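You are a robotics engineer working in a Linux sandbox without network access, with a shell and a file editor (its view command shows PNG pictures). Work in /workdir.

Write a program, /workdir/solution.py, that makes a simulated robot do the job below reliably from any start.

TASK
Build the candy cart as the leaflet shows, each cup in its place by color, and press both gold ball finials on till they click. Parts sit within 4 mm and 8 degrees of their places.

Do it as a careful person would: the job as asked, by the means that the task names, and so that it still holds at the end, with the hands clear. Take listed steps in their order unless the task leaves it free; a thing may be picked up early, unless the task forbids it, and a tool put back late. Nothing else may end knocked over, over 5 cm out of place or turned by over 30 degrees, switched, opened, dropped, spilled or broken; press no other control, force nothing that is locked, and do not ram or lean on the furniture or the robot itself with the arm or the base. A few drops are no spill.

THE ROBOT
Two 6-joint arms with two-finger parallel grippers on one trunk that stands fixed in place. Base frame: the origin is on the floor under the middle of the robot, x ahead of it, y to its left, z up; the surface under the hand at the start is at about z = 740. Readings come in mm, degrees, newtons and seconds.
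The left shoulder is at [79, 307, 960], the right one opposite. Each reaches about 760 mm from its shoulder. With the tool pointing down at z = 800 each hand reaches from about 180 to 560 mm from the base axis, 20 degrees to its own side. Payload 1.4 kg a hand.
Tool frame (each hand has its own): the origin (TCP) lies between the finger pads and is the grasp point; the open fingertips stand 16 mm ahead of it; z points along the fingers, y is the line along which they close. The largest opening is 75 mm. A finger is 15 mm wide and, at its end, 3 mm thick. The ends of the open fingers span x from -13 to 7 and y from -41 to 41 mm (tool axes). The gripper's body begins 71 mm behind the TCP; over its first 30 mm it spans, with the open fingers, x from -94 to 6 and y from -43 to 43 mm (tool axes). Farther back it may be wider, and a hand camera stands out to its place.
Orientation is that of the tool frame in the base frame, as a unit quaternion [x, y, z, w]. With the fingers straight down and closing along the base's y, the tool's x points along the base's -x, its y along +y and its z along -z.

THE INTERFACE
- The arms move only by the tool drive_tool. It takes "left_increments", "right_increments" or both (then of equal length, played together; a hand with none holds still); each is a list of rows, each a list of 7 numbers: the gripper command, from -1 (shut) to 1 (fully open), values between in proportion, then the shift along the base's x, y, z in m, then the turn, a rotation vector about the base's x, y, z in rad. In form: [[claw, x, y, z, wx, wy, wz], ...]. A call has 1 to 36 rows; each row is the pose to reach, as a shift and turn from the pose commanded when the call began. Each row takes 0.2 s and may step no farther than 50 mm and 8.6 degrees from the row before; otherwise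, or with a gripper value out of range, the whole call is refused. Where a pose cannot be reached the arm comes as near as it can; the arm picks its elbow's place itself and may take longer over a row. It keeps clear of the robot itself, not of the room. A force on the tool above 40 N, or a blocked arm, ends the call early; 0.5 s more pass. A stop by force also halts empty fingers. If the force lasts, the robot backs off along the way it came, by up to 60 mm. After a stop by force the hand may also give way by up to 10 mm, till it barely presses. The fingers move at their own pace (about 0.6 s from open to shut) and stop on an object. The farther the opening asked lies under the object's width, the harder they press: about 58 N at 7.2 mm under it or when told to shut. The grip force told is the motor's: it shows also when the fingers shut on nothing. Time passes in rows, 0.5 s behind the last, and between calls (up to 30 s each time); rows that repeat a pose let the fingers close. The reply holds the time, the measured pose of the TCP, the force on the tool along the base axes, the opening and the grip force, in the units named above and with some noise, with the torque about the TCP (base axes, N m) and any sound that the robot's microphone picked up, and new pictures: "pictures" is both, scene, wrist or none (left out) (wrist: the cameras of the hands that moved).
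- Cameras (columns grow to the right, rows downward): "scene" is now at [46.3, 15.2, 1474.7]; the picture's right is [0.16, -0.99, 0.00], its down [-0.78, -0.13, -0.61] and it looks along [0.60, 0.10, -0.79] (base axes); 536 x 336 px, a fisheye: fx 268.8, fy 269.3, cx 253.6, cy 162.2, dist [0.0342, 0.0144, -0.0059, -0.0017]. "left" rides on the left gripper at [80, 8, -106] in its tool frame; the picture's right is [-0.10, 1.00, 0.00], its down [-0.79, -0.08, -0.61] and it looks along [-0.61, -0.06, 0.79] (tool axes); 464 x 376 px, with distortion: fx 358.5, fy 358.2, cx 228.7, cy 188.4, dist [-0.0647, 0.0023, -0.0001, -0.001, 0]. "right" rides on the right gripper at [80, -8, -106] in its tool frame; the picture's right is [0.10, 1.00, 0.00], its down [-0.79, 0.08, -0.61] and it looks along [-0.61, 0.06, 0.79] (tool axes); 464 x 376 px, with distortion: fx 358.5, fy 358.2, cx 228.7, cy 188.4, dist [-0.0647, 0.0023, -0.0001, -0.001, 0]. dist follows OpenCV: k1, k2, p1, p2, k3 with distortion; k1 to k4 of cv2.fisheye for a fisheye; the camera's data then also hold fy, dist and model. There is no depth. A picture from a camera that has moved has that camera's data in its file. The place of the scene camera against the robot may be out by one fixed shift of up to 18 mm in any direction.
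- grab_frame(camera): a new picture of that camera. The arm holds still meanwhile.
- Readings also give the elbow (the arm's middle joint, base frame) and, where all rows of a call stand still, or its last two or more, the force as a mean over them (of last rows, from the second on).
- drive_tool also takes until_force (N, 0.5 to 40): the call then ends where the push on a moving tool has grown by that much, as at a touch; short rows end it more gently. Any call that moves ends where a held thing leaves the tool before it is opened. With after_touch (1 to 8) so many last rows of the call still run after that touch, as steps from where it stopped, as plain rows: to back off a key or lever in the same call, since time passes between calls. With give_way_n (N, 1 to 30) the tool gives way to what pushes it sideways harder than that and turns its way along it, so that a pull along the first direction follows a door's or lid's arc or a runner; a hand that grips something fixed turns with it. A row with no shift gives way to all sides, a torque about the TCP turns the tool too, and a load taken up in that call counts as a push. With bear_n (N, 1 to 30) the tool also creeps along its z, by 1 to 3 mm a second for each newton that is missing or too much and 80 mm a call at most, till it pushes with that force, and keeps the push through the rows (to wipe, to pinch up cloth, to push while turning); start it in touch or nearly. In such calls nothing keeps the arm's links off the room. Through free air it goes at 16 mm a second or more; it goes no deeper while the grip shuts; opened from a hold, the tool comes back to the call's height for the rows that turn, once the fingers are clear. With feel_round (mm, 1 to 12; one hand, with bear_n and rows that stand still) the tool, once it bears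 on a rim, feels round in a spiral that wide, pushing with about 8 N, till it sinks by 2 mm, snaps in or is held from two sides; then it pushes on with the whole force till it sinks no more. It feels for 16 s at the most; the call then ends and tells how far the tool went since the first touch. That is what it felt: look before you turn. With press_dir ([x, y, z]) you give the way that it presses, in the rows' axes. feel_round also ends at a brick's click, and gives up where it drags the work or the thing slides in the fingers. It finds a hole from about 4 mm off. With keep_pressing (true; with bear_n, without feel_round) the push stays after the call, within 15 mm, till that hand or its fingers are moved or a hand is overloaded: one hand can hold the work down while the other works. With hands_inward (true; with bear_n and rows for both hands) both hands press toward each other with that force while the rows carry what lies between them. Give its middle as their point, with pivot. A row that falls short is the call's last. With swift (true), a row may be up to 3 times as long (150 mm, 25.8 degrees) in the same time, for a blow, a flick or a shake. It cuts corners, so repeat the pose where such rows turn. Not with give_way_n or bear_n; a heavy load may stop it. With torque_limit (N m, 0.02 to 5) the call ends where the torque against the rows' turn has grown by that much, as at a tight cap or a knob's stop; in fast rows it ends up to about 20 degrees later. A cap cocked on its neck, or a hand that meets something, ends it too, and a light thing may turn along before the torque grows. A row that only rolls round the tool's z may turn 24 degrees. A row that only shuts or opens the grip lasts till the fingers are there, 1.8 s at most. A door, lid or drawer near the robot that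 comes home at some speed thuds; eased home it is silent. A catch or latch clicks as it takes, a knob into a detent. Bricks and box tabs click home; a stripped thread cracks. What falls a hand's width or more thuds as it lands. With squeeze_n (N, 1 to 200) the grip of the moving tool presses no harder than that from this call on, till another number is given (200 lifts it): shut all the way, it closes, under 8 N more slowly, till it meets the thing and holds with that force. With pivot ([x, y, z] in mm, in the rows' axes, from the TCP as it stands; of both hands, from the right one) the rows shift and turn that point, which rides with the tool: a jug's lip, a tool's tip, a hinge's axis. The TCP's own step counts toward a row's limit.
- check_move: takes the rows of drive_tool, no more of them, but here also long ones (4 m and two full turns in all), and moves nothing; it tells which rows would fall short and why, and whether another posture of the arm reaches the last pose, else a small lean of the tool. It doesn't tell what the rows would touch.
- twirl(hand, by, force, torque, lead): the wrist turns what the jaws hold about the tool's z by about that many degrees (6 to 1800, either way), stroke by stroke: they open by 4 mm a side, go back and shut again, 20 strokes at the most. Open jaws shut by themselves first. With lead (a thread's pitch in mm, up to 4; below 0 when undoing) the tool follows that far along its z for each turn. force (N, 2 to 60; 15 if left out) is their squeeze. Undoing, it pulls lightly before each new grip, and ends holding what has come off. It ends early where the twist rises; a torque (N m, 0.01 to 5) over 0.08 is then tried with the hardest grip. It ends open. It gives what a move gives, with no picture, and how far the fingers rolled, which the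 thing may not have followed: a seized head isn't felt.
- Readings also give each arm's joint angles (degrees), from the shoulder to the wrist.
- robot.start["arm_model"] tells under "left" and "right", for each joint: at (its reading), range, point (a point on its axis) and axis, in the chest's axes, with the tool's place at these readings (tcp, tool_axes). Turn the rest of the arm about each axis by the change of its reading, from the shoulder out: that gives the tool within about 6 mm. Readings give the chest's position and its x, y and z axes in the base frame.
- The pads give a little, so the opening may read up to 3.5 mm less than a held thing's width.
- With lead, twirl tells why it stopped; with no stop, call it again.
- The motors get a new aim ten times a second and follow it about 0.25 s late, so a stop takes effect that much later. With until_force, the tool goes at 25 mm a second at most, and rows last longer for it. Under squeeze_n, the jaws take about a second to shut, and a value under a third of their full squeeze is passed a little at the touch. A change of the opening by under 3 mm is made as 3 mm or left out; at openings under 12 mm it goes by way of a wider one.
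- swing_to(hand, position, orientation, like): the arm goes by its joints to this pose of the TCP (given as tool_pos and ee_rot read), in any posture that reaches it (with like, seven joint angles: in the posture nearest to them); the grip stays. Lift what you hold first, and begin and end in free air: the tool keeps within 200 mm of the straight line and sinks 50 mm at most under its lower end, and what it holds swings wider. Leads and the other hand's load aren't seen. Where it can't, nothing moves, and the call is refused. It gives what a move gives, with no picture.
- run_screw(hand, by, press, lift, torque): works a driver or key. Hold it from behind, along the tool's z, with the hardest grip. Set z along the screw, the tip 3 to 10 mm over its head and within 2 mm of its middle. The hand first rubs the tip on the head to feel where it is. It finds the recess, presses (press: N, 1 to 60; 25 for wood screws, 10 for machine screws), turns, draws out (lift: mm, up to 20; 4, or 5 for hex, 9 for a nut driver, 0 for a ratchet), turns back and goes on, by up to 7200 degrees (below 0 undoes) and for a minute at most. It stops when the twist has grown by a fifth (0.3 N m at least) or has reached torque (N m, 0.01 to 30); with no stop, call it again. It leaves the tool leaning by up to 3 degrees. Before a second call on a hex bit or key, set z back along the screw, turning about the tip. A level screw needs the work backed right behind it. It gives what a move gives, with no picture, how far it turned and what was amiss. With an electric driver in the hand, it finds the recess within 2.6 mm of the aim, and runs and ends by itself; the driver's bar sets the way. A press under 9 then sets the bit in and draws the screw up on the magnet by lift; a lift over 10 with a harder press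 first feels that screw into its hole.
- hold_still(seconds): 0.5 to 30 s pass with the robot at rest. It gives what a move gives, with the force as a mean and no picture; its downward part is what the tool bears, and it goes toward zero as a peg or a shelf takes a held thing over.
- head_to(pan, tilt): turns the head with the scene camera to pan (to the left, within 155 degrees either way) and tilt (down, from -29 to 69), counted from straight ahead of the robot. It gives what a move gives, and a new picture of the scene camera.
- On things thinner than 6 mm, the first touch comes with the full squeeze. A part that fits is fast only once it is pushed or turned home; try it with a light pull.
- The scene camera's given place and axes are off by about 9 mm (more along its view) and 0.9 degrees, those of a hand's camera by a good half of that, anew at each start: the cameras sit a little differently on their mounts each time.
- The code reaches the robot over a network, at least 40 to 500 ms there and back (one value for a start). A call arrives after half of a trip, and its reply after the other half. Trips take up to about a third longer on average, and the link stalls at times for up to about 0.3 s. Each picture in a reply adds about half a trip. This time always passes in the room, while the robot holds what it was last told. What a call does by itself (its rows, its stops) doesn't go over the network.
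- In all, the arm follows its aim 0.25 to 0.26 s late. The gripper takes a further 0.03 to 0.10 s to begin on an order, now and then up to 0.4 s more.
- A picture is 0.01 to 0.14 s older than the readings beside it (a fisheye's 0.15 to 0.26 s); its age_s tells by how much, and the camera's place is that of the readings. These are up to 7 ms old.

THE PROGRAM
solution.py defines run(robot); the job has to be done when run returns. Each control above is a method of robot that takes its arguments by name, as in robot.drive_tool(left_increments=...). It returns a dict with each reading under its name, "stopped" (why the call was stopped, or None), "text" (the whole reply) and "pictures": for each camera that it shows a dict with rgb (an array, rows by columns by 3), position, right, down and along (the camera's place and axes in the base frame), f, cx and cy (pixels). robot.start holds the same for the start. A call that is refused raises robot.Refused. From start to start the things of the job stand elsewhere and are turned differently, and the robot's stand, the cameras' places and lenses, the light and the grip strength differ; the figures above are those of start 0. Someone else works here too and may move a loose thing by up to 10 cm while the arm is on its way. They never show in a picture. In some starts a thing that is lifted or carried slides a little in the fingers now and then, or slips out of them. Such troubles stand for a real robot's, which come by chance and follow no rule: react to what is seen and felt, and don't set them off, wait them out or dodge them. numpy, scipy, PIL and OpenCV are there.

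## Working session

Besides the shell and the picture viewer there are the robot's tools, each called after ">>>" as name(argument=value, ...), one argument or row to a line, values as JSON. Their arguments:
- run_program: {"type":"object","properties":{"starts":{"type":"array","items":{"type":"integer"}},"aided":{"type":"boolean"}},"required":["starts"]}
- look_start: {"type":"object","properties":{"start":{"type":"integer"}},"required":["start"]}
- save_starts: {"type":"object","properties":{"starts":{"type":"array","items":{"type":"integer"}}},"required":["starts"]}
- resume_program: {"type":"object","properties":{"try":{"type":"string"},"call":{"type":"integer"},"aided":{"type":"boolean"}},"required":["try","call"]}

Start 0 reads:
t: 0.0
left_tool_pos: [295.0, 405.6, 1004.5]
left_ee_rot: [-0.002, 1.0, 0.001, -0.003]
left_ft_force: [0.6, 0.3, 0.6]
left_wrist_torque: [-0.02, -0.01, 0.0]
left_width: 75.0
left_grip_force: 0.1
left_joint angles: [-20.7, 6.2, 0.0, 92.5, 81.7, 90.2, -20.5]
left_elbow: [106.0, 316.9, 1222.0]
right_tool_pos: [324.9, -273.0, 1005.5]
right_ee_rot: [-0.001, 1.0, -0.003, 0.003]
right_ft_force: [-0.5, 0.7, 0.1]
right_wrist_torque: [-0.03, 0.01, -0.02]
right_width: 75.0
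right_grip_force: 0.0
right_joint angles: [5.2, 8.2, 0.0, 89.9, 81.6, 90.3, 5.1]
right_elbow: [117.0, -295.1, 1221.0]
chest position: [0.0, 0.2, 960.1]
chest axes: [[1.0, 0.0, 0.0], [0.0, 1.0, 0.0], [0.0, 0.0, 1.0]]
head pan, tilt: [9.3, 52.3]
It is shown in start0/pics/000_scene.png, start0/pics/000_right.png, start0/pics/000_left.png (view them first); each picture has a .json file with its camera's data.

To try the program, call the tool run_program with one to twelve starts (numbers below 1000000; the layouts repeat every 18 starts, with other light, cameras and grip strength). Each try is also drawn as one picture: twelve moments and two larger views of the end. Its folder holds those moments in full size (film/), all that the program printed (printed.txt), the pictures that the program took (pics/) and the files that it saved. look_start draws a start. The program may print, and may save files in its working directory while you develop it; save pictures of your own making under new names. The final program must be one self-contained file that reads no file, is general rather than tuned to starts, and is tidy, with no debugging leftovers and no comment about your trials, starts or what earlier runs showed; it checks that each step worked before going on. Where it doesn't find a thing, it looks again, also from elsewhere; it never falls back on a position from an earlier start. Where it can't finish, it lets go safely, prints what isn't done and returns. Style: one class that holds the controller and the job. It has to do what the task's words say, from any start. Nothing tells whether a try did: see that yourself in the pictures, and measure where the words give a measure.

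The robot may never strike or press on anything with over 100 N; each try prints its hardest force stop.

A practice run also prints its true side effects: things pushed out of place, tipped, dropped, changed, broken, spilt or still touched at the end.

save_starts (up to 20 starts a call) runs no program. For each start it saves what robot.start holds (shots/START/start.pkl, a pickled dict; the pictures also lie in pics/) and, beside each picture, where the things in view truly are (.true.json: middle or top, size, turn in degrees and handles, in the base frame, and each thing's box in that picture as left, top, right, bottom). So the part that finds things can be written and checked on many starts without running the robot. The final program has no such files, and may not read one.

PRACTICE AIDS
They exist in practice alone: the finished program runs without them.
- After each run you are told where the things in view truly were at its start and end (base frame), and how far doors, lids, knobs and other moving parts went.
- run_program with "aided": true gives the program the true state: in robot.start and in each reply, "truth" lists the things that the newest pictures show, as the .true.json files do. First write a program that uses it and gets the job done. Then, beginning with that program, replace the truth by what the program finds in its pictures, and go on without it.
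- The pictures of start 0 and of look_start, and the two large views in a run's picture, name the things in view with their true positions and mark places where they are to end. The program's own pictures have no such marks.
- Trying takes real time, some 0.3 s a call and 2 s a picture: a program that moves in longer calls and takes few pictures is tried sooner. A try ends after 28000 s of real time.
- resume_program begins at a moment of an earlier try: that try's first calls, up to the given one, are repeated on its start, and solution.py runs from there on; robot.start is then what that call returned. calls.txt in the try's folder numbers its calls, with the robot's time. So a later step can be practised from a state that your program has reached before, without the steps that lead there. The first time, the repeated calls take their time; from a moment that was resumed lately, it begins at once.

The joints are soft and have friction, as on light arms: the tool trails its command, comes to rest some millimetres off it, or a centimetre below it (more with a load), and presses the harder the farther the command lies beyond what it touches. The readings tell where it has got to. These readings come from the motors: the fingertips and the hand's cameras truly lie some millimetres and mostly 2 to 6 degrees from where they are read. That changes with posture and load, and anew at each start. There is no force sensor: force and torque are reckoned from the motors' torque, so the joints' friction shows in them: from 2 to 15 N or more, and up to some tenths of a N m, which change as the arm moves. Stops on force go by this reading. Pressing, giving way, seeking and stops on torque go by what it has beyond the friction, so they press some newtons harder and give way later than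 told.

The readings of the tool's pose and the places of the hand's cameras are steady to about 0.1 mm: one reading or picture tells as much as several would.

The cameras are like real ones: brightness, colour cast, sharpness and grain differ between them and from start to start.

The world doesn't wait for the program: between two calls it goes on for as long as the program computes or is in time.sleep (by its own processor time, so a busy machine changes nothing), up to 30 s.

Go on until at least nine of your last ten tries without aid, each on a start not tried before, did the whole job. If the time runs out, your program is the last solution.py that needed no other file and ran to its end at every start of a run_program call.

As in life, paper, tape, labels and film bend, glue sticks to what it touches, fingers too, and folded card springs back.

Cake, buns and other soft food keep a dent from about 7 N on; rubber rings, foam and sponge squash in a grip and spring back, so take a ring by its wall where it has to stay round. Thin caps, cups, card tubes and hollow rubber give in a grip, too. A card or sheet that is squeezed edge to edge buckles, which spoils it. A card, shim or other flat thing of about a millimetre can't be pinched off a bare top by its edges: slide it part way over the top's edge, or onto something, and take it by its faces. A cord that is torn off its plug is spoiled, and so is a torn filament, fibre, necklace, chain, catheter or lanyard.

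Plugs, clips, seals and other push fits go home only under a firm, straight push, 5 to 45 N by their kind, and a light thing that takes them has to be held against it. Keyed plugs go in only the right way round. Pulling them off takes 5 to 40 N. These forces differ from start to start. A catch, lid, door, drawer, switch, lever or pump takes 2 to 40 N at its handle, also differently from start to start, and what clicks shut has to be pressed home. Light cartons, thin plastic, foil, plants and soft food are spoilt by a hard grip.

```bash
cd /workdir; ls -laR . | head -50; for f in start0/pics/*.json; do echo $f; cat $f; echo; done; nproc; free -g; python3 -c "import cv2, numpy, scipy; print(cv2.__version__, numpy.__version__, scipy.__version__)"
```

```text
.:
total 16
drwxr-xr-x  4 agent agent 4096 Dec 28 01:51 .
drwxr-xr-x 22 root  root  4096 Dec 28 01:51 ..
drwxr-xr-x  2 agent agent 4096 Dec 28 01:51 pics
drwxr-xr-x  3 agent agent 4096 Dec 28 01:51 start0

./pics:
total 8
drwxr-xr-x 2 agent agent 4096 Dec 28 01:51 .
drwxr-xr-x 4 agent agent 4096 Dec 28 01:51 ..

./start0:
total 12
drwxr-xr-x 3 agent agent 4096 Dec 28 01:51 .
drwxr-xr-x 4 agent agent 4096 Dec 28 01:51 ..
drwxr-xr-x 2 agent agent 4096 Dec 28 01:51 pics

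./start0/pics:
total 740
drwxr-xr-x 2 agent agent   4096 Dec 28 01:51 .
drwxr-xr-x 3 agent agent   4096 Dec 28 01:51 ..
-rw-r--r-- 1 agent agent    276 Jan  1  1970 000_left.json
-rw-r--r-- 1 agent agent 247276 Jan  1  1970 000_left.png
-rw-r--r-- 1 agent agent    276 Jan  1  1970 000_right.json
-rw-r--r-- 1 agent agent 213616 Jan  1  1970 000_right.png
-rw-r--r-- 1 agent agent    271 Jan  1  1970 000_scene.json
-rw-r--r-- 1 agent agent 268414 Jan  1  1970 000_scene.png
start0/pics/000_left.json
{"position": [216.5, 413.6, 1111.4], "right": [0.0957, 0.9955, 0.0017], "down": [0.7907, -0.0771, 0.6074], "along": [0.6047, -0.0568, -0.7944], "f": 358.5, "cx": 228.7, "cy": 188.4, "fy": 358.2, "dist": [-0.0647, 0.0023, -0.0001, -0.001, 0], "model": "radial", "age_s": 0.045}
start0/pics/000_right.json
{"position": [244.1, -280.5, 1111.3], "right": [-0.097, 0.9953, -0.0046], "down": [0.7827, 0.0792, 0.6172], "along": [0.6147, 0.0563, -0.7868], "f": 358.5, "cx": 228.7, "cy": 188.4, "fy": 358.2, "dist": [-0.0647, 0.0023, -0.0001, -0.001, 0], "model": "radial", "age_s": 0.044}
start0/pics/000_scene.json
{"position": [46.3, 15.2, 1474.7], "right": [0.1624, -0.9867, 0.0], "down": [-0.7809, -0.1285, -0.6113], "along": [0.6032, 0.0993, -0.7914], "f": 268.8, "cx": 253.6, "cy": 162.2, "fy": 269.3, "dist": [0.0342, 0.0144, -0.0059, -0.0017], "model": "fisheye", "age_s": 0.244}
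2
               total        used        free      shared  buff/cache   available
Mem:               3           0           3           0           0           3
Swap:              0           0           0
4.12.0 2.3.5 1.16.1
```

View /workdir/start0/pics/000_scene.png

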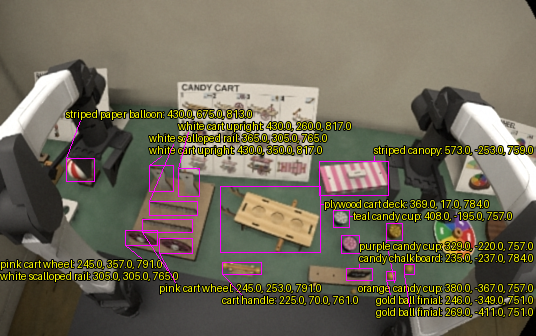

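View /workdir/start0/pics/000_right.png

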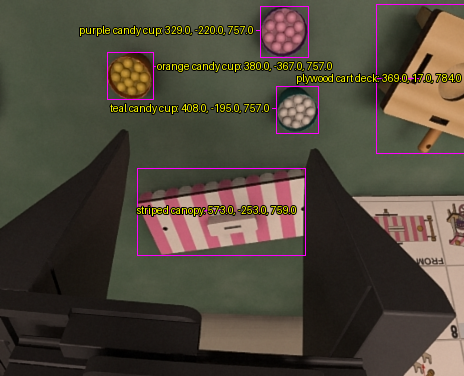

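View /workdir/start0/pics/000_left.png

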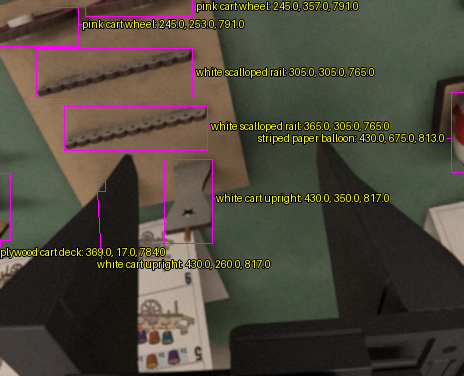

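>>> save_starts(
  starts=[0,1,2,3,4,5,6,7,8,9,10,11,12,13,14,15,16,17],
)

```text
shots/0: start.pkl, pics/000_scene.true.json, pics/000_right.true.json, pics/000_left.true.json
shots/1: start.pkl, pics/000_scene.true.json, pics/000_right.true.json, pics/000_left.true.json
shots/2: start.pkl, pics/000_scene.true.json, pics/000_right.true.json, pics/000_left.true.json
shots/3: start.pkl, pics/000_scene.true.json, pics/000_right.true.json, pics/000_left.true.json
shots/4: start.pkl, pics/000_scene.true.json, pics/000_right.true.json, pics/000_left.true.json
shots/5: start.pkl, pics/000_scene.true.json, pics/000_right.true.json, pics/000_left.true.json
shots/6: start.pkl, pics/000_scene.true.json, pics/000_right.true.json, pics/000_left.true.json
shots/7: start.pkl, pics/000_scene.true.json, pics/000_right.true.json, pics/000_left.true.json
shots/8: start.pkl, pics/000_scene.true.json, pics/000_right.true.json, pics/000_left.true.json
shots/9: start.pkl, pics/000_scene.true.json, pics/000_right.true.json, pics/000_left.true.json
shots/10: start.pkl, pics/000_scene.true.json, pics/000_right.true.json, pics/000_left.true.json
shots/11: start.pkl, pics/000_scene.true.json, pics/000_right.true.json, pics/000_left.true.json
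shots/12: start.pkl, pics/000_scene.true.json, pics/000_right.true.json, pics/000_left.true.json
shots/13: start.pkl, pics/000_scene.true.json, pics/000_right.true.json, pics/000_left.true.json
shots/14: start.pkl, pics/000_scene.true.json, pics/000_right.true.json, pics/000_left.true.json
shots/15: start.pkl, pics/000_scene.true.json, pics/000_right.true.json, pics/000_left.true.json
shots/16: start.pkl, pics/000_scene.true.json, pics/000_right.true.json, pics/000_left.true.json
shots/17: start.pkl, pics/000_scene.true.json, pics/000_right.true.json, pics/000_left.true.json
```

>>> look_start(
  start=1,
)

```text
t: 0.0
left_tool_pos: [288.2, 422.8, 1003.8]
left_ee_rot: [-0.003, 1.0, 0.006, -0.002]
left_ft_force: [0.2, -0.2, -0.7]
left_wrist_torque: [0.02, -0.01, -0.01]
left_width: 74.9
left_grip_force: 0.1
left_joint angles: [-24.0, 5.9, 0.0, 93.0, 81.0, 90.7, -23.6]
left_elbow: [103.0, 318.9, 1223.1]
right_tool_pos: [283.6, -175.3, 1006.9]
right_ee_rot: [0.0, 1.0, 0.005, 0.002]
right_ft_force: [0.5, -0.4, 0.6]
right_wrist_torque: [0.02, -0.01, -0.02]
right_width: 74.9
right_grip_force: 0.0
right_joint angles: [24.7, 4.9, 0.0, 93.3, 81.4, 89.5, 24.7]
right_elbow: [99.0, -281.9, 1223.2]
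chest position: [-0.1, -0.0, 959.9]
chest axes: [[1.0, 0.0, 0.0], [0.0, 1.0, 0.0], [0.0, 0.0, 1.0]]
head pan, tilt: [19.7, 51.5]
pictures: runs/002_start1/pics/000_scene.png, runs/002_start1/pics/000_right.png, runs/002_start1/pics/000_left.png
```

```bash
cd /workdir; ls -R shots/0 runs; cat shots/0/pics/000_scene.true.json; echo; python3 -c "
import pickle
d=pickle.load(open('shots/0/start.pkl','rb'))
for k,v in d.items():
    if k=='pictures':
        for c,p in v.items(): print(c,{a:(b if a!='rgb' else b.shape) for a,b in p.items()})
    else: print(k,v)
"; pip list 2>/dev/null
```

```text
runs:
002_start1

runs/002_start1:
pics

runs/002_start1/pics:
000_left.json
000_left.png
000_right.json
000_right.png
000_scene.json
000_scene.png

shots/0:
pics
start.pkl

shots/0/pics:
000_left.json
000_left.png
000_left.true.json
000_right.json
000_right.png
000_right.true.json
000_scene.json
000_scene.png
000_scene.true.json
{"time_s": 0.0, "things": [{"name": "plywood cart deck", "centre": [369.0, 17.0, 784.0], "size": [260.0, 164.0, 88.0], "yaw": -103.0, "tilt": 0, "foot_top_z": [740.0, 828.0], "box": [220, 186, 320, 252]}, {"name": "pink cart wheel", "centre": [245.0, 357.0, 791.0], "size": [90.0, 90.0, 16.0], "yaw": -90.0, "tilt": 90, "foot_top_z": [740.0, 841.0], "box": [125, 230, 157, 245]}, {"name": "white scalloped rail", "centre": [305.0, 305.0, 765.0], "size": [154.0, 6.0, 34.0], "yaw": -90.0, "tilt": 0, "foot_top_z": [747.0, 782.0], "box": [142, 219, 192, 232]}, {"name": "white cart upright", "centre": [430.0, 350.0, 817.0], "size": [44.0, 6.0, 140.0], "yaw": -90.0, "tilt": 0, "foot_top_z": [747.0, 887.0], "box": [149, 165, 173, 191]}, {"name": "pink cart wheel", "centre": [245.0, 253.0, 791.0], "size": [90.0, 90.0, 16.0], "yaw": -90.0, "tilt": 90, "foot_top_z": [740.0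, 841.0], "box": [159, 238, 192, 253]}, {"name": "white scalloped rail", "centre": [365.0, 305.0, 765.0], "size": [154.0, 6.0, 34.0], "yaw": -90.0, "tilt": 0, "foot_top_z": [747.0, 782.0], "box": [149, 201, 197, 215]}, {"name": "white cart upright", "centre": [430.0, 260.0, 817.0], "size": [44.0, 6.0, 140.0], "yaw": -90.0, "tilt": 0, "foot_top_z": [747.0, 887.0], "box": [178, 168, 199, 196]}, {"name": "teal candy cup", "centre": [408.0, -195.0, 757.0], "size": [44.0, 44.0, 34.0], "yaw": -49.0, "tilt": 0, "foot_top_z": [740.0, 774.0], "box": [333, 210, 349, 227]}, {"name": "orange candy cup", "centre": [380.0, -367.0, 757.0], "size": [44.0, 44.0, 34.0], "yaw": -97.0, "tilt": 0, "foot_top_z": [740.0, 774.0], "box": [386, 223, 402, 240]}, {"name": "purple candy cup", "centre": [329.0, -220.0, 757.0], "size": [44.0, 44.0, 34.0], "yaw": 15.0, "tilt": 0, "foot_top_z": [740.0, 774.0], "box": [341, 235, 359, 253]}, {"name": "striped canopy", "centre": [573.0, -253.0, 759.0], "size": [234.0, 100.0, 39.0], "yaw": -75.0, "tilt": 0, "foot_top_z": [740.0, 779.0], "box": [319, 161, 388, 195]}, {"name": "candy chalkboard", "centre": [235.0, -237.0, 784.0], "size": [60.0, 4.0, 69.0], "yaw": -90.0, "tilt": 0, "foot_top_z": [749.0, 818.0], "box": [346, 268, 372, 280]}, {"name": "cart handle", "centre": [225.0, 70.0, 761.0], "size": [18.0, 18.0, 103.0], "yaw": 0.0, "tilt": 90, "foot_top_z": [750.0, 772.0], "box": [222, 262, 261, 274]}, {"name": "gold ball finial", "centre": [246.0, -349.0, 751.0], "size": [23.0, 23.0, 22.0], "yaw": -81.0, "tilt": 0, "foot_top_z": [740.0, 762.0], "box": [386, 271, 395, 280]}, {"name": "gold ball finial", "centre": [269.0, -411.0, 751.0], "size": [23.0, 23.0, 22.0], "yaw": -25.0, "tilt": 0, "foot_top_z": [740.0, 762.0], "box": [404, 264, 414, 274]}, {"name":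 "striped paper balloon", "centre": [430.0, 675.0, 813.0], "size": [100.0, 100.0, 132.0], "yaw": -90.0, "tilt": 0, "foot_top_z": [747.0, 879.0], "box": [66, 158, 94, 181]}]}
stopped None
text t: 0.0
left_tool_pos: [295.0, 405.6, 1004.5]
left_ee_rot: [-0.002, 1.0, 0.001, -0.003]
left_ft_force: [0.6, 0.3, 0.6]
left_wrist_torque: [-0.02, -0.01, 0.0]
left_width: 75.0
left_grip_force: 0.1
left_joint angles: [-20.7, 6.2, 0.0, 92.5, 81.7, 90.2, -20.5]
left_elbow: [106.0, 316.9, 1222.0]
right_tool_pos: [324.9, -273.0, 1005.5]
right_ee_rot: [-0.001, 1.0, -0.003, 0.003]
right_ft_force: [-0.5, 0.7, 0.1]
right_wrist_torque: [-0.03, 0.01, -0.02]
right_width: 75.0
right_grip_force: 0.0
right_joint angles: [5.2, 8.2, 0.0, 89.9, 81.6, 90.3, 5.1]
right_elbow: [117.0, -295.1, 1221.0]
chest position: [0.0, 0.2, 960.1]
chest axes: [[1.0, 0.0, 0.0], [0.0, 1.0, 0.0], [0.0, 0.0, 1.0]]
head pan, tilt: [9.3, 52.3]
t 0.0
left_tool_pos [295.0, 405.6, 1004.5]
left_ee_rot [-0.002, 1.0, 0.001, -0.003]
left_ft_force [0.6, 0.3, 0.6]
left_wrist_torque [-0.02, -0.01, 0.0]
left_width 75.0
left_grip_force 0.1
left_joint angles [-20.7, 6.2, 0.0, 92.5, 81.7, 90.2, -20.5]
left_elbow [106.0, 316.9, 1222.0]
right_tool_pos [324.9, -273.0, 1005.5]
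right_ee_rot [-0.001, 1.0, -0.003, 0.003]
right_ft_force [-0.5, 0.7, 0.1]
right_wrist_torque [-0.03, 0.01, -0.02]
right_width 75.0
right_grip_force 0.0
right_joint angles [5.2, 8.2, 0.0, 89.9, 81.6, 90.3, 5.1]
right_elbow [117.0, -295.1, 1221.0]
chest position [0.0, 0.2, 960.1]
chest axes [[1.0, 0.0, 0.0], [0.0, 1.0, 0.0], [0.0, 0.0, 1.0]]
head pan, tilt [9.3, 52.3]
scene {'position': array([  46.3,   15.2, 1474.7]), 'right': array([ 0.1624, -0.9867,  0.    ]), 'down': array([-0.7809, -0.1285, -0.6113]), 'along': array([ 0.6032,  0.0993, -0.7914]), 'f': 268.8, 'cx': 253.6, 'cy': 162.2, 'fy': 269.3, 'dist': array([ 0.0342,  0.0144, -0.0059, -0.0017]), 'model': 'fisheye', 'age_s': 0.244, 'rgb': (336, 536, 3)}
right {'position': array([ 244.1, -280.5, 1111.3]), 'right': array([-0.097 ,  0.9953, -0.0046]), 'down': array([0.7827, 0.0792, 0.6172]), 'along': array([ 0.6147,  0.0563, -0.7868]), 'f': 358.5, 'cx': 228.7, 'cy': 188.4, 'fy': 358.2, 'dist': array([-0.0647,  0.0023, -0.0001, -0.001 ,  0.    ]), 'model': 'radial', 'age_s': 0.044, 'rgb': (376, 464, 3)}
left {'position': array([ 216.5,  413.6, 1111.4]), 'right': array([0.0957, 0.9955, 0.0017]), 'down': array([ 0.7907, -0.0771,  0.6074]), 'along': array([ 0.6047, -0.0568, -0.7944]), 'f': 358.5, 'cx': 228.7, 'cy': 188.4, 'fy': 358.2, 'dist': array([-0.0647,  0.0023, -0.0001, -0.001 ,  0.    ]), 'model': 'radial', 'age_s': 0.045, 'rgb': (376, 464, 3)}
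arm_model {'left': {'at': [-20.67, 6.22, 0.0, 92.47, 81.65, 90.23, -20.48], 'range': [[-148.0, 173.0], [-88.0, 118.0], [0.0, 0.0], [2.0, 175.0], [-88.0, 88.0], [2.0, 178.0], [-118.0, 118.0]], 'point': [[60.0, 300.0, -40.9], [78.7, 307.0, 0.0], [78.7, 307.0, 0.0], [105.5, 317.1, 262.4], [340.6, 405.8, 284.7], [377.1, 419.7, 210.5], [339.9, 405.8, 175.4]], 'axis': [[0.0, 0.0, -1.0], [-0.353, 0.9356, 0.0], [0.0, 0.0, 0.0], [-0.353, 0.9356, 0.0], [-0.353, 0.9356, 0.0], [0.9356, 0.353, -0.006], [0.007, -0.0016, 1.0]], 'slides': [False, False, False, False, False, False, False], 'tcp': [295.0, 405.8, 44.7], 'tool_axes': [[-1.0, -0.0034, 0.007], [-0.0034, 1.0, 0.0016], [-0.007, 0.0016, -1.0]]}, 'right': {'at': [5.19, 8.21, 0.0, 89.91, 81.56, 90.31, 5.13], 'range': [[-148.0, 173.0], [-88.0, 118.0], [0.0, 0.0], [2.0, 175.0], [-88.0, 88.0], [2.0, 178.0], [-118.0, 118.0]], 'point': [[60.0, -300.0, -40.9], [79.9, -298.2, 0.0], [79.9, -298.2, 0.0], [117.5, -294.8, 261.3], [367.5, -272.0, 286.1], [407.2, -268.4, 212.3], [368.1, -272.2, 176.8]], 'axis': [[0.0, 0.0, 1.0], [-0.0905, 0.9959, 0.0], [0.0, 0.0, 0.0], [-0.0905, 0.9959, 0.0], [-0.0905, 0.9959, 0.0], [-0.9959, -0.0905, -0.0054], [0.0059, -0.0048, -1.0]], 'slides': [False, False, False, False, False, False, False], 'tcp': [324.9, -272.9, 45.5], 'tool_axes': [[-1.0, -0.001, -0.0059], [-0.001, 1.0, -0.0048], [0.0059, -0.0048, -1.0]]}}
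```

```bash
cd /workdir; mkdir -p tmp; cat > tmp/mont.py <<'E'
import sys, cv2, numpy as np
def mont(files, out, cols=3, scale=1.0):
    ims=[cv2.imread(f) for f in files]
    ims=[cv2.resize(i,None,fx=scale,fy=scale,interpolation=cv2.INTER_CUBIC) for i in ims]
    h=max(i.shape[0] for i in ims); w=max(i.shape[1] for i in ims)
    rows=(len(ims)+cols-1)//cols
    M=np.zeros((rows*h,cols*w,3),np.uint8)
    for k,i in enumerate(ims):
        M[k//cols*h:k//cols*h+i.shape[0],k%cols*w:k%cols*w+i.shape[1]]=i
    cv2.imwrite(out,M)
if __name__=='__main__':
    mont(sys.argv[4:],sys.argv[1],int(sys.argv[2]),float(sys.argv[3]))
E
python3 tmp/mont.py tmp/a.png 1 3 shots/0/pics/000_scene.png
python3 tmp/mont.py tmp/b.png 3 1 shots/{1,2,3,4,5,6,7,8,9}/pics/000_scene.png
python3 - <<'E'
import json
for s in range(18):
    T=json.load(open(f'/workdir/shots/{s}/pics/000_scene.true.json'))['things']
    print(s, '; '.join(f"{t['name'].replace('white ','').replace('candy ','').replace('cart ','')[:10]} {int(t['centre'][0])},{int(t['centre'][1])},{int(t['centre'][2])} y{int(t['yaw'])}" for t in T))
E
```

```text
0 plywood de 369,17,784 y-103; pink wheel 245,357,791 y-90; scalloped  305,305,765 y-90; upright 430,350,817 y-90; pink wheel 245,253,791 y-90; scalloped  365,305,765 y-90; upright 430,260,817 y-90; teal cup 408,-195,757 y-49; orange cup 380,-367,757 y-97; purple cup 329,-220,757 y15; striped ca 573,-253,759 y-75; chalkboard 235,-237,784 y-90; handle 225,70,761 y0; gold ball  246,-349,751 y-81; gold ball  269,-411,751 y-25; striped pa 430,675,813 y-90
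1 plywood de 393,106,784 y-91; pink wheel 295,407,791 y-90; scalloped  355,355,765 y-90; upright 480,400,817 y-90; pink wheel 295,303,791 y-90; gold axle  277,-374,754 y-107; scalloped  415,355,765 y-90; upright 480,310,817 y-90; teal cup 454,-96,757 y171; orange cup 345,-407,757 y-4; purple cup 385,-152,757 y66; striped ca 489,-258,759 y-90; chalkboard 285,-187,784 y-90; handle 275,120,761 y0; gold ball  264,-280,751 y135; gold ball  390,-308,751 y133
2 plywood de 651,12,784 y94; pink wheel 395,357,791 y-90; gold axle  539,68,754 y94; scalloped  455,305,765 y-90; upright 580,350,817 y-90; pink wheel 395,253,791 y-90; scalloped  515,305,765 y-90; upright 580,260,817 y-90; teal cup 427,-162,757 y-14; orange cup 514,-409,757 y-120; purple cup 667,-198,757 y81; striped ca 762,-320,759 y-176; chalkboard 385,-237,784 y-90; handle 375,70,761 y0; gold ball  437,-305,751 y79; gold ball  382,-484,751 y129
3 plywood de 502,118,784 y-98; pink wheel 345,407,791 y-90; scalloped  405,355,765 y-90; upright 530,400,817 y-90; pink wheel 345,303,791 y-90; gold axle  286,-51,754 y48; scalloped  465,355,765 y-90; upright 530,310,817 y-90; teal cup 402,-229,757 y-174; orange cup 476,-344,757 y80; purple cup 407,-62,757 y97; striped ca 556,-175,759 y91; chalkboard 335,-187,784 y-90; handle 325,120,761 y0; gold ball  363,-290,751 y41; gold ball  313,-348,751 y1
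4 plywood de 500,157,784 y-90; pink wheel 345,457,791 y-90; gold axle  598,-44,754 y90; scalloped  405,405,765 y-90; upright 530,450,817 y-90; pink wheel 345,353,791 y-90; gold axle  366,125,754 y-94; scalloped  465,405,765 y-90; upright 530,360,817 y-90; teal cup 381,-216,757 y129; orange cup 394,-353,757 y-144; purple cup 473,-27,757 y33; striped ca 525,-199,759 y-92; chalkboard 335,-137,784 y-90; handle 325,170,761 y0; gold ball  292,-238,751 y-135
5 plywood de 514,76,784 y95; pink wheel 345,357,791 y-90; gold axle  443,-410,754 y-1; scalloped  405,305,765 y-90; upright 530,350,817 y-90; pink wheel 345,253,791 y-90; gold axle  439,-108,754 y94; scalloped  465,305,765 y-90; teal cup 400,-207,757 y79; orange cup 451,-287,757 y16; purple cup 491,-194,757 y1; striped ca 590,-282,759 y90; chalkboard 335,-237,784 y-90; handle 325,70,761 y0; gold ball  302,-321,751 y-78; gold ball  301,-470,751 y46
6 plywood de 527,103,784 y112; pink wheel 345,407,791 y-90; scalloped  405,355,765 y-90; upright 530,400,817 y-90; pink wheel 345,303,791 y-90; scalloped  465,355,765 y-90; upright 530,310,817 y-90; teal cup 460,-206,757 y-98; orange cup 319,-354,757 y97; purple cup 416,-131,757 y-53; striped ca 722,-284,759 y-32; chalkboard 335,-187,784 y-90; handle 325,120,761 y0; gold ball  456,-262,751 y10; gold ball  351,-248,751 y-45; bearing di 335,-645,744 y-90
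7 plywood de 510,89,784 y-86; pink wheel 345,407,791 y-90; gold axle  452,-128,754 y-169; scalloped  405,355,765 y-90; upright 530,400,817 y-90; pink wheel 345,303,791 y-90; gold axle  482,-110,754 y104; scalloped  465,355,765 y-90; upright 530,310,817 y-90; teal cup 438,-204,757 y-152; orange cup 473,-351,757 y-58; purple cup 312,-11,757 y85; striped ca 606,-246,759 y-80; chalkboard 335,-187,784 y-90; handle 325,120,761 y0; gold ball  290,-193,751 y-108
8 plywood de 557,121,784 y99; pink wheel 395,407,791 y-90; scalloped  455,355,765 y-90; upright 580,400,817 y-90; pink wheel 395,303,791 y-90; gold axle  354,-347,754 y47; scalloped  515,355,765 y-90; upright 580,310,817 y-90; teal cup 450,-255,757 y-80; orange cup 465,-377,757 y107; purple cup 552,-118,757 y-99; striped ca 684,-286,759 y-33; chalkboard 385,-187,784 y-90; handle 375,120,761 y0; gold ball  476,-178,751 y-58; gold ball  397,-298,751 y176
9 plywood de 596,60,784 y-103; pink wheel 395,357,791 y-90; gold axle  635,-118,754 y130; scalloped  455,305,765 y-90; upright 580,350,817 y-90; pink wheel 395,253,791 y-90; gold axle  519,-215,754 y156; scalloped  515,305,765 y-90; upright 580,260,817 y-90; teal cup 472,-241,757 y-177; orange cup 484,-363,757 y59; purple cup 444,-160,757 y-25; striped ca 601,-275,759 y-90; chalkboard 385,-237,784 y-90; handle 375,70,761 y0; gold ball  407,-401,751 y39
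10 plywood de 518,128,784 y-178; pink wheel 345,407,791 y-90; gold axle  316,0,754 y72; scalloped  405,355,765 y-90; upright 530,400,817 y-90; pink wheel 345,303,791 y-90; gold axle  522,9,754 y-126; scalloped  465,355,765 y-90; upright 530,310,817 y-90; teal cup 410,-222,757 y-99; orange cup 540,-411,757 y-89; purple cup 413,-112,757 y-115; striped ca 621,-252,759 y11; chalkboard 335,-187,784 y-90; handle 325,120,761 y0; gold ball  426,-327,751 y-119
11 plywood de 461,125,784 y88; pink wheel 345,407,791 y-90; gold axle  373,-303,754 y91; scalloped  405,355,765 y-90; upright 530,400,817 y-90; pink wheel 345,303,791 y-90; gold axle  404,-382,754 y-86; scalloped  465,355,765 y-90; upright 530,310,817 y-90; teal cup 500,-264,757 y90; orange cup 418,-331,757 y-177; purple cup 387,-99,757 y-46; striped ca 604,-258,759 y83; chalkboard 335,-187,784 y-90; handle 325,120,761 y0; gold ball  391,-208,751 y168
12 plywood de 538,-17,784 y69; pink wheel 395,307,791 y-90; gold axle  445,-233,754 y140; scalloped  455,255,765 y-90; upright 580,300,817 y-90; pink wheel 395,203,791 y-90; gold axle  330,-339,754 y-137; scalloped  515,255,765 y-90; upright 580,210,817 y-90; teal cup 453,-341,757 y77; orange cup 516,-475,757 y-173; purple cup 371,-136,757 y-112; striped ca 615,-337,759 y-89; chalkboard 385,-287,784 y-90; handle 375,20,761 y0; gold ball  394,-359,751 y34
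13 plywood de 455,129,784 y-2; pink wheel 295,407,791 y-90; scalloped  355,355,765 y-90; upright 480,400,817 y-90; pink wheel 295,303,791 y-90; gold axle  538,-7,754 y117; scalloped  415,355,765 y-90; upright 480,310,817 y-90; teal cup 348,-242,757 y60; orange cup 310,-327,757 y157; purple cup 469,-29,757 y77; striped ca 518,-316,759 y85; chalkboard 285,-187,784 y-90; handle 275,120,761 y0; gold ball  346,-159,751 y-98; gold ball  262,-250,751 y-178
14 plywood de 459,-8,784 y-28; pink wheel 295,307,791 y-90; gold axle  261,-67,754 y-44; scalloped  355,255,765 y-90; upright 480,300,817 y-90; pink wheel 295,203,791 y-90; gold axle  324,-198,746 y92; scalloped  415,255,765 y-90; upright 480,210,817 y-90; teal cup 448,-279,757 y-89; orange cup 379,-482,757 y-7; purple cup 430,-192,757 y21; striped ca 573,-428,759 y157; chalkboard 285,-287,784 y-90; handle 275,20,761 y0; gold ball  319,-293,751 y147
15 plywood de 550,145,784 y86; pink wheel 395,457,791 y-90; gold axle  427,160,754 y104; scalloped  455,405,765 y-90; upright 580,450,817 y-90; pink wheel 395,353,791 y-90; scalloped  515,405,765 y-90; upright 580,360,817 y-90; teal cup 500,-210,757 y-106; orange cup 517,-311,757 y18; purple cup 469,-106,757 y-141; striped ca 654,-199,759 y-78; chalkboard 385,-137,784 y-90; handle 375,170,761 y0; gold ball  354,-187,751 y-169; gold ball  345,-330,751 y56
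16 plywood de 565,97,784 y-15; pink wheel 395,407,791 y-90; gold axle  502,-251,754 y-38; scalloped  455,355,765 y-90; upright 580,400,817 y-90; pink wheel 395,303,791 y-90; gold axle  353,-163,754 y65; scalloped  515,355,765 y-90; teal cup 516,-168,757 y-87; orange cup 431,-391,757 y105; purple cup 449,-137,757 y69; striped ca 612,-176,759 y94; chalkboard 385,-187,784 y-90; handle 375,120,761 y0; gold ball  337,-248,751 y-102; gold ball  350,-432,751 y-158
17 plywood de 375,72,784 y84; pink wheel 245,357,791 y-90; gold axle  367,-258,754 y-11; scalloped  305,305,765 y-90; upright 430,350,817 y-90; pink wheel 245,253,791 y-90; gold axle  243,-63,754 y-58; scalloped  365,305,765 y-90; upright 430,260,817 y-90; teal cup 311,-261,757 y49; orange cup 353,-432,757 y71; purple cup 350,-174,757 y-58; striped ca 486,-278,759 y-99; chalkboard 235,-237,784 y-90; handle 225,70,761 y0; gold ball  279,-334,751 y-168
```

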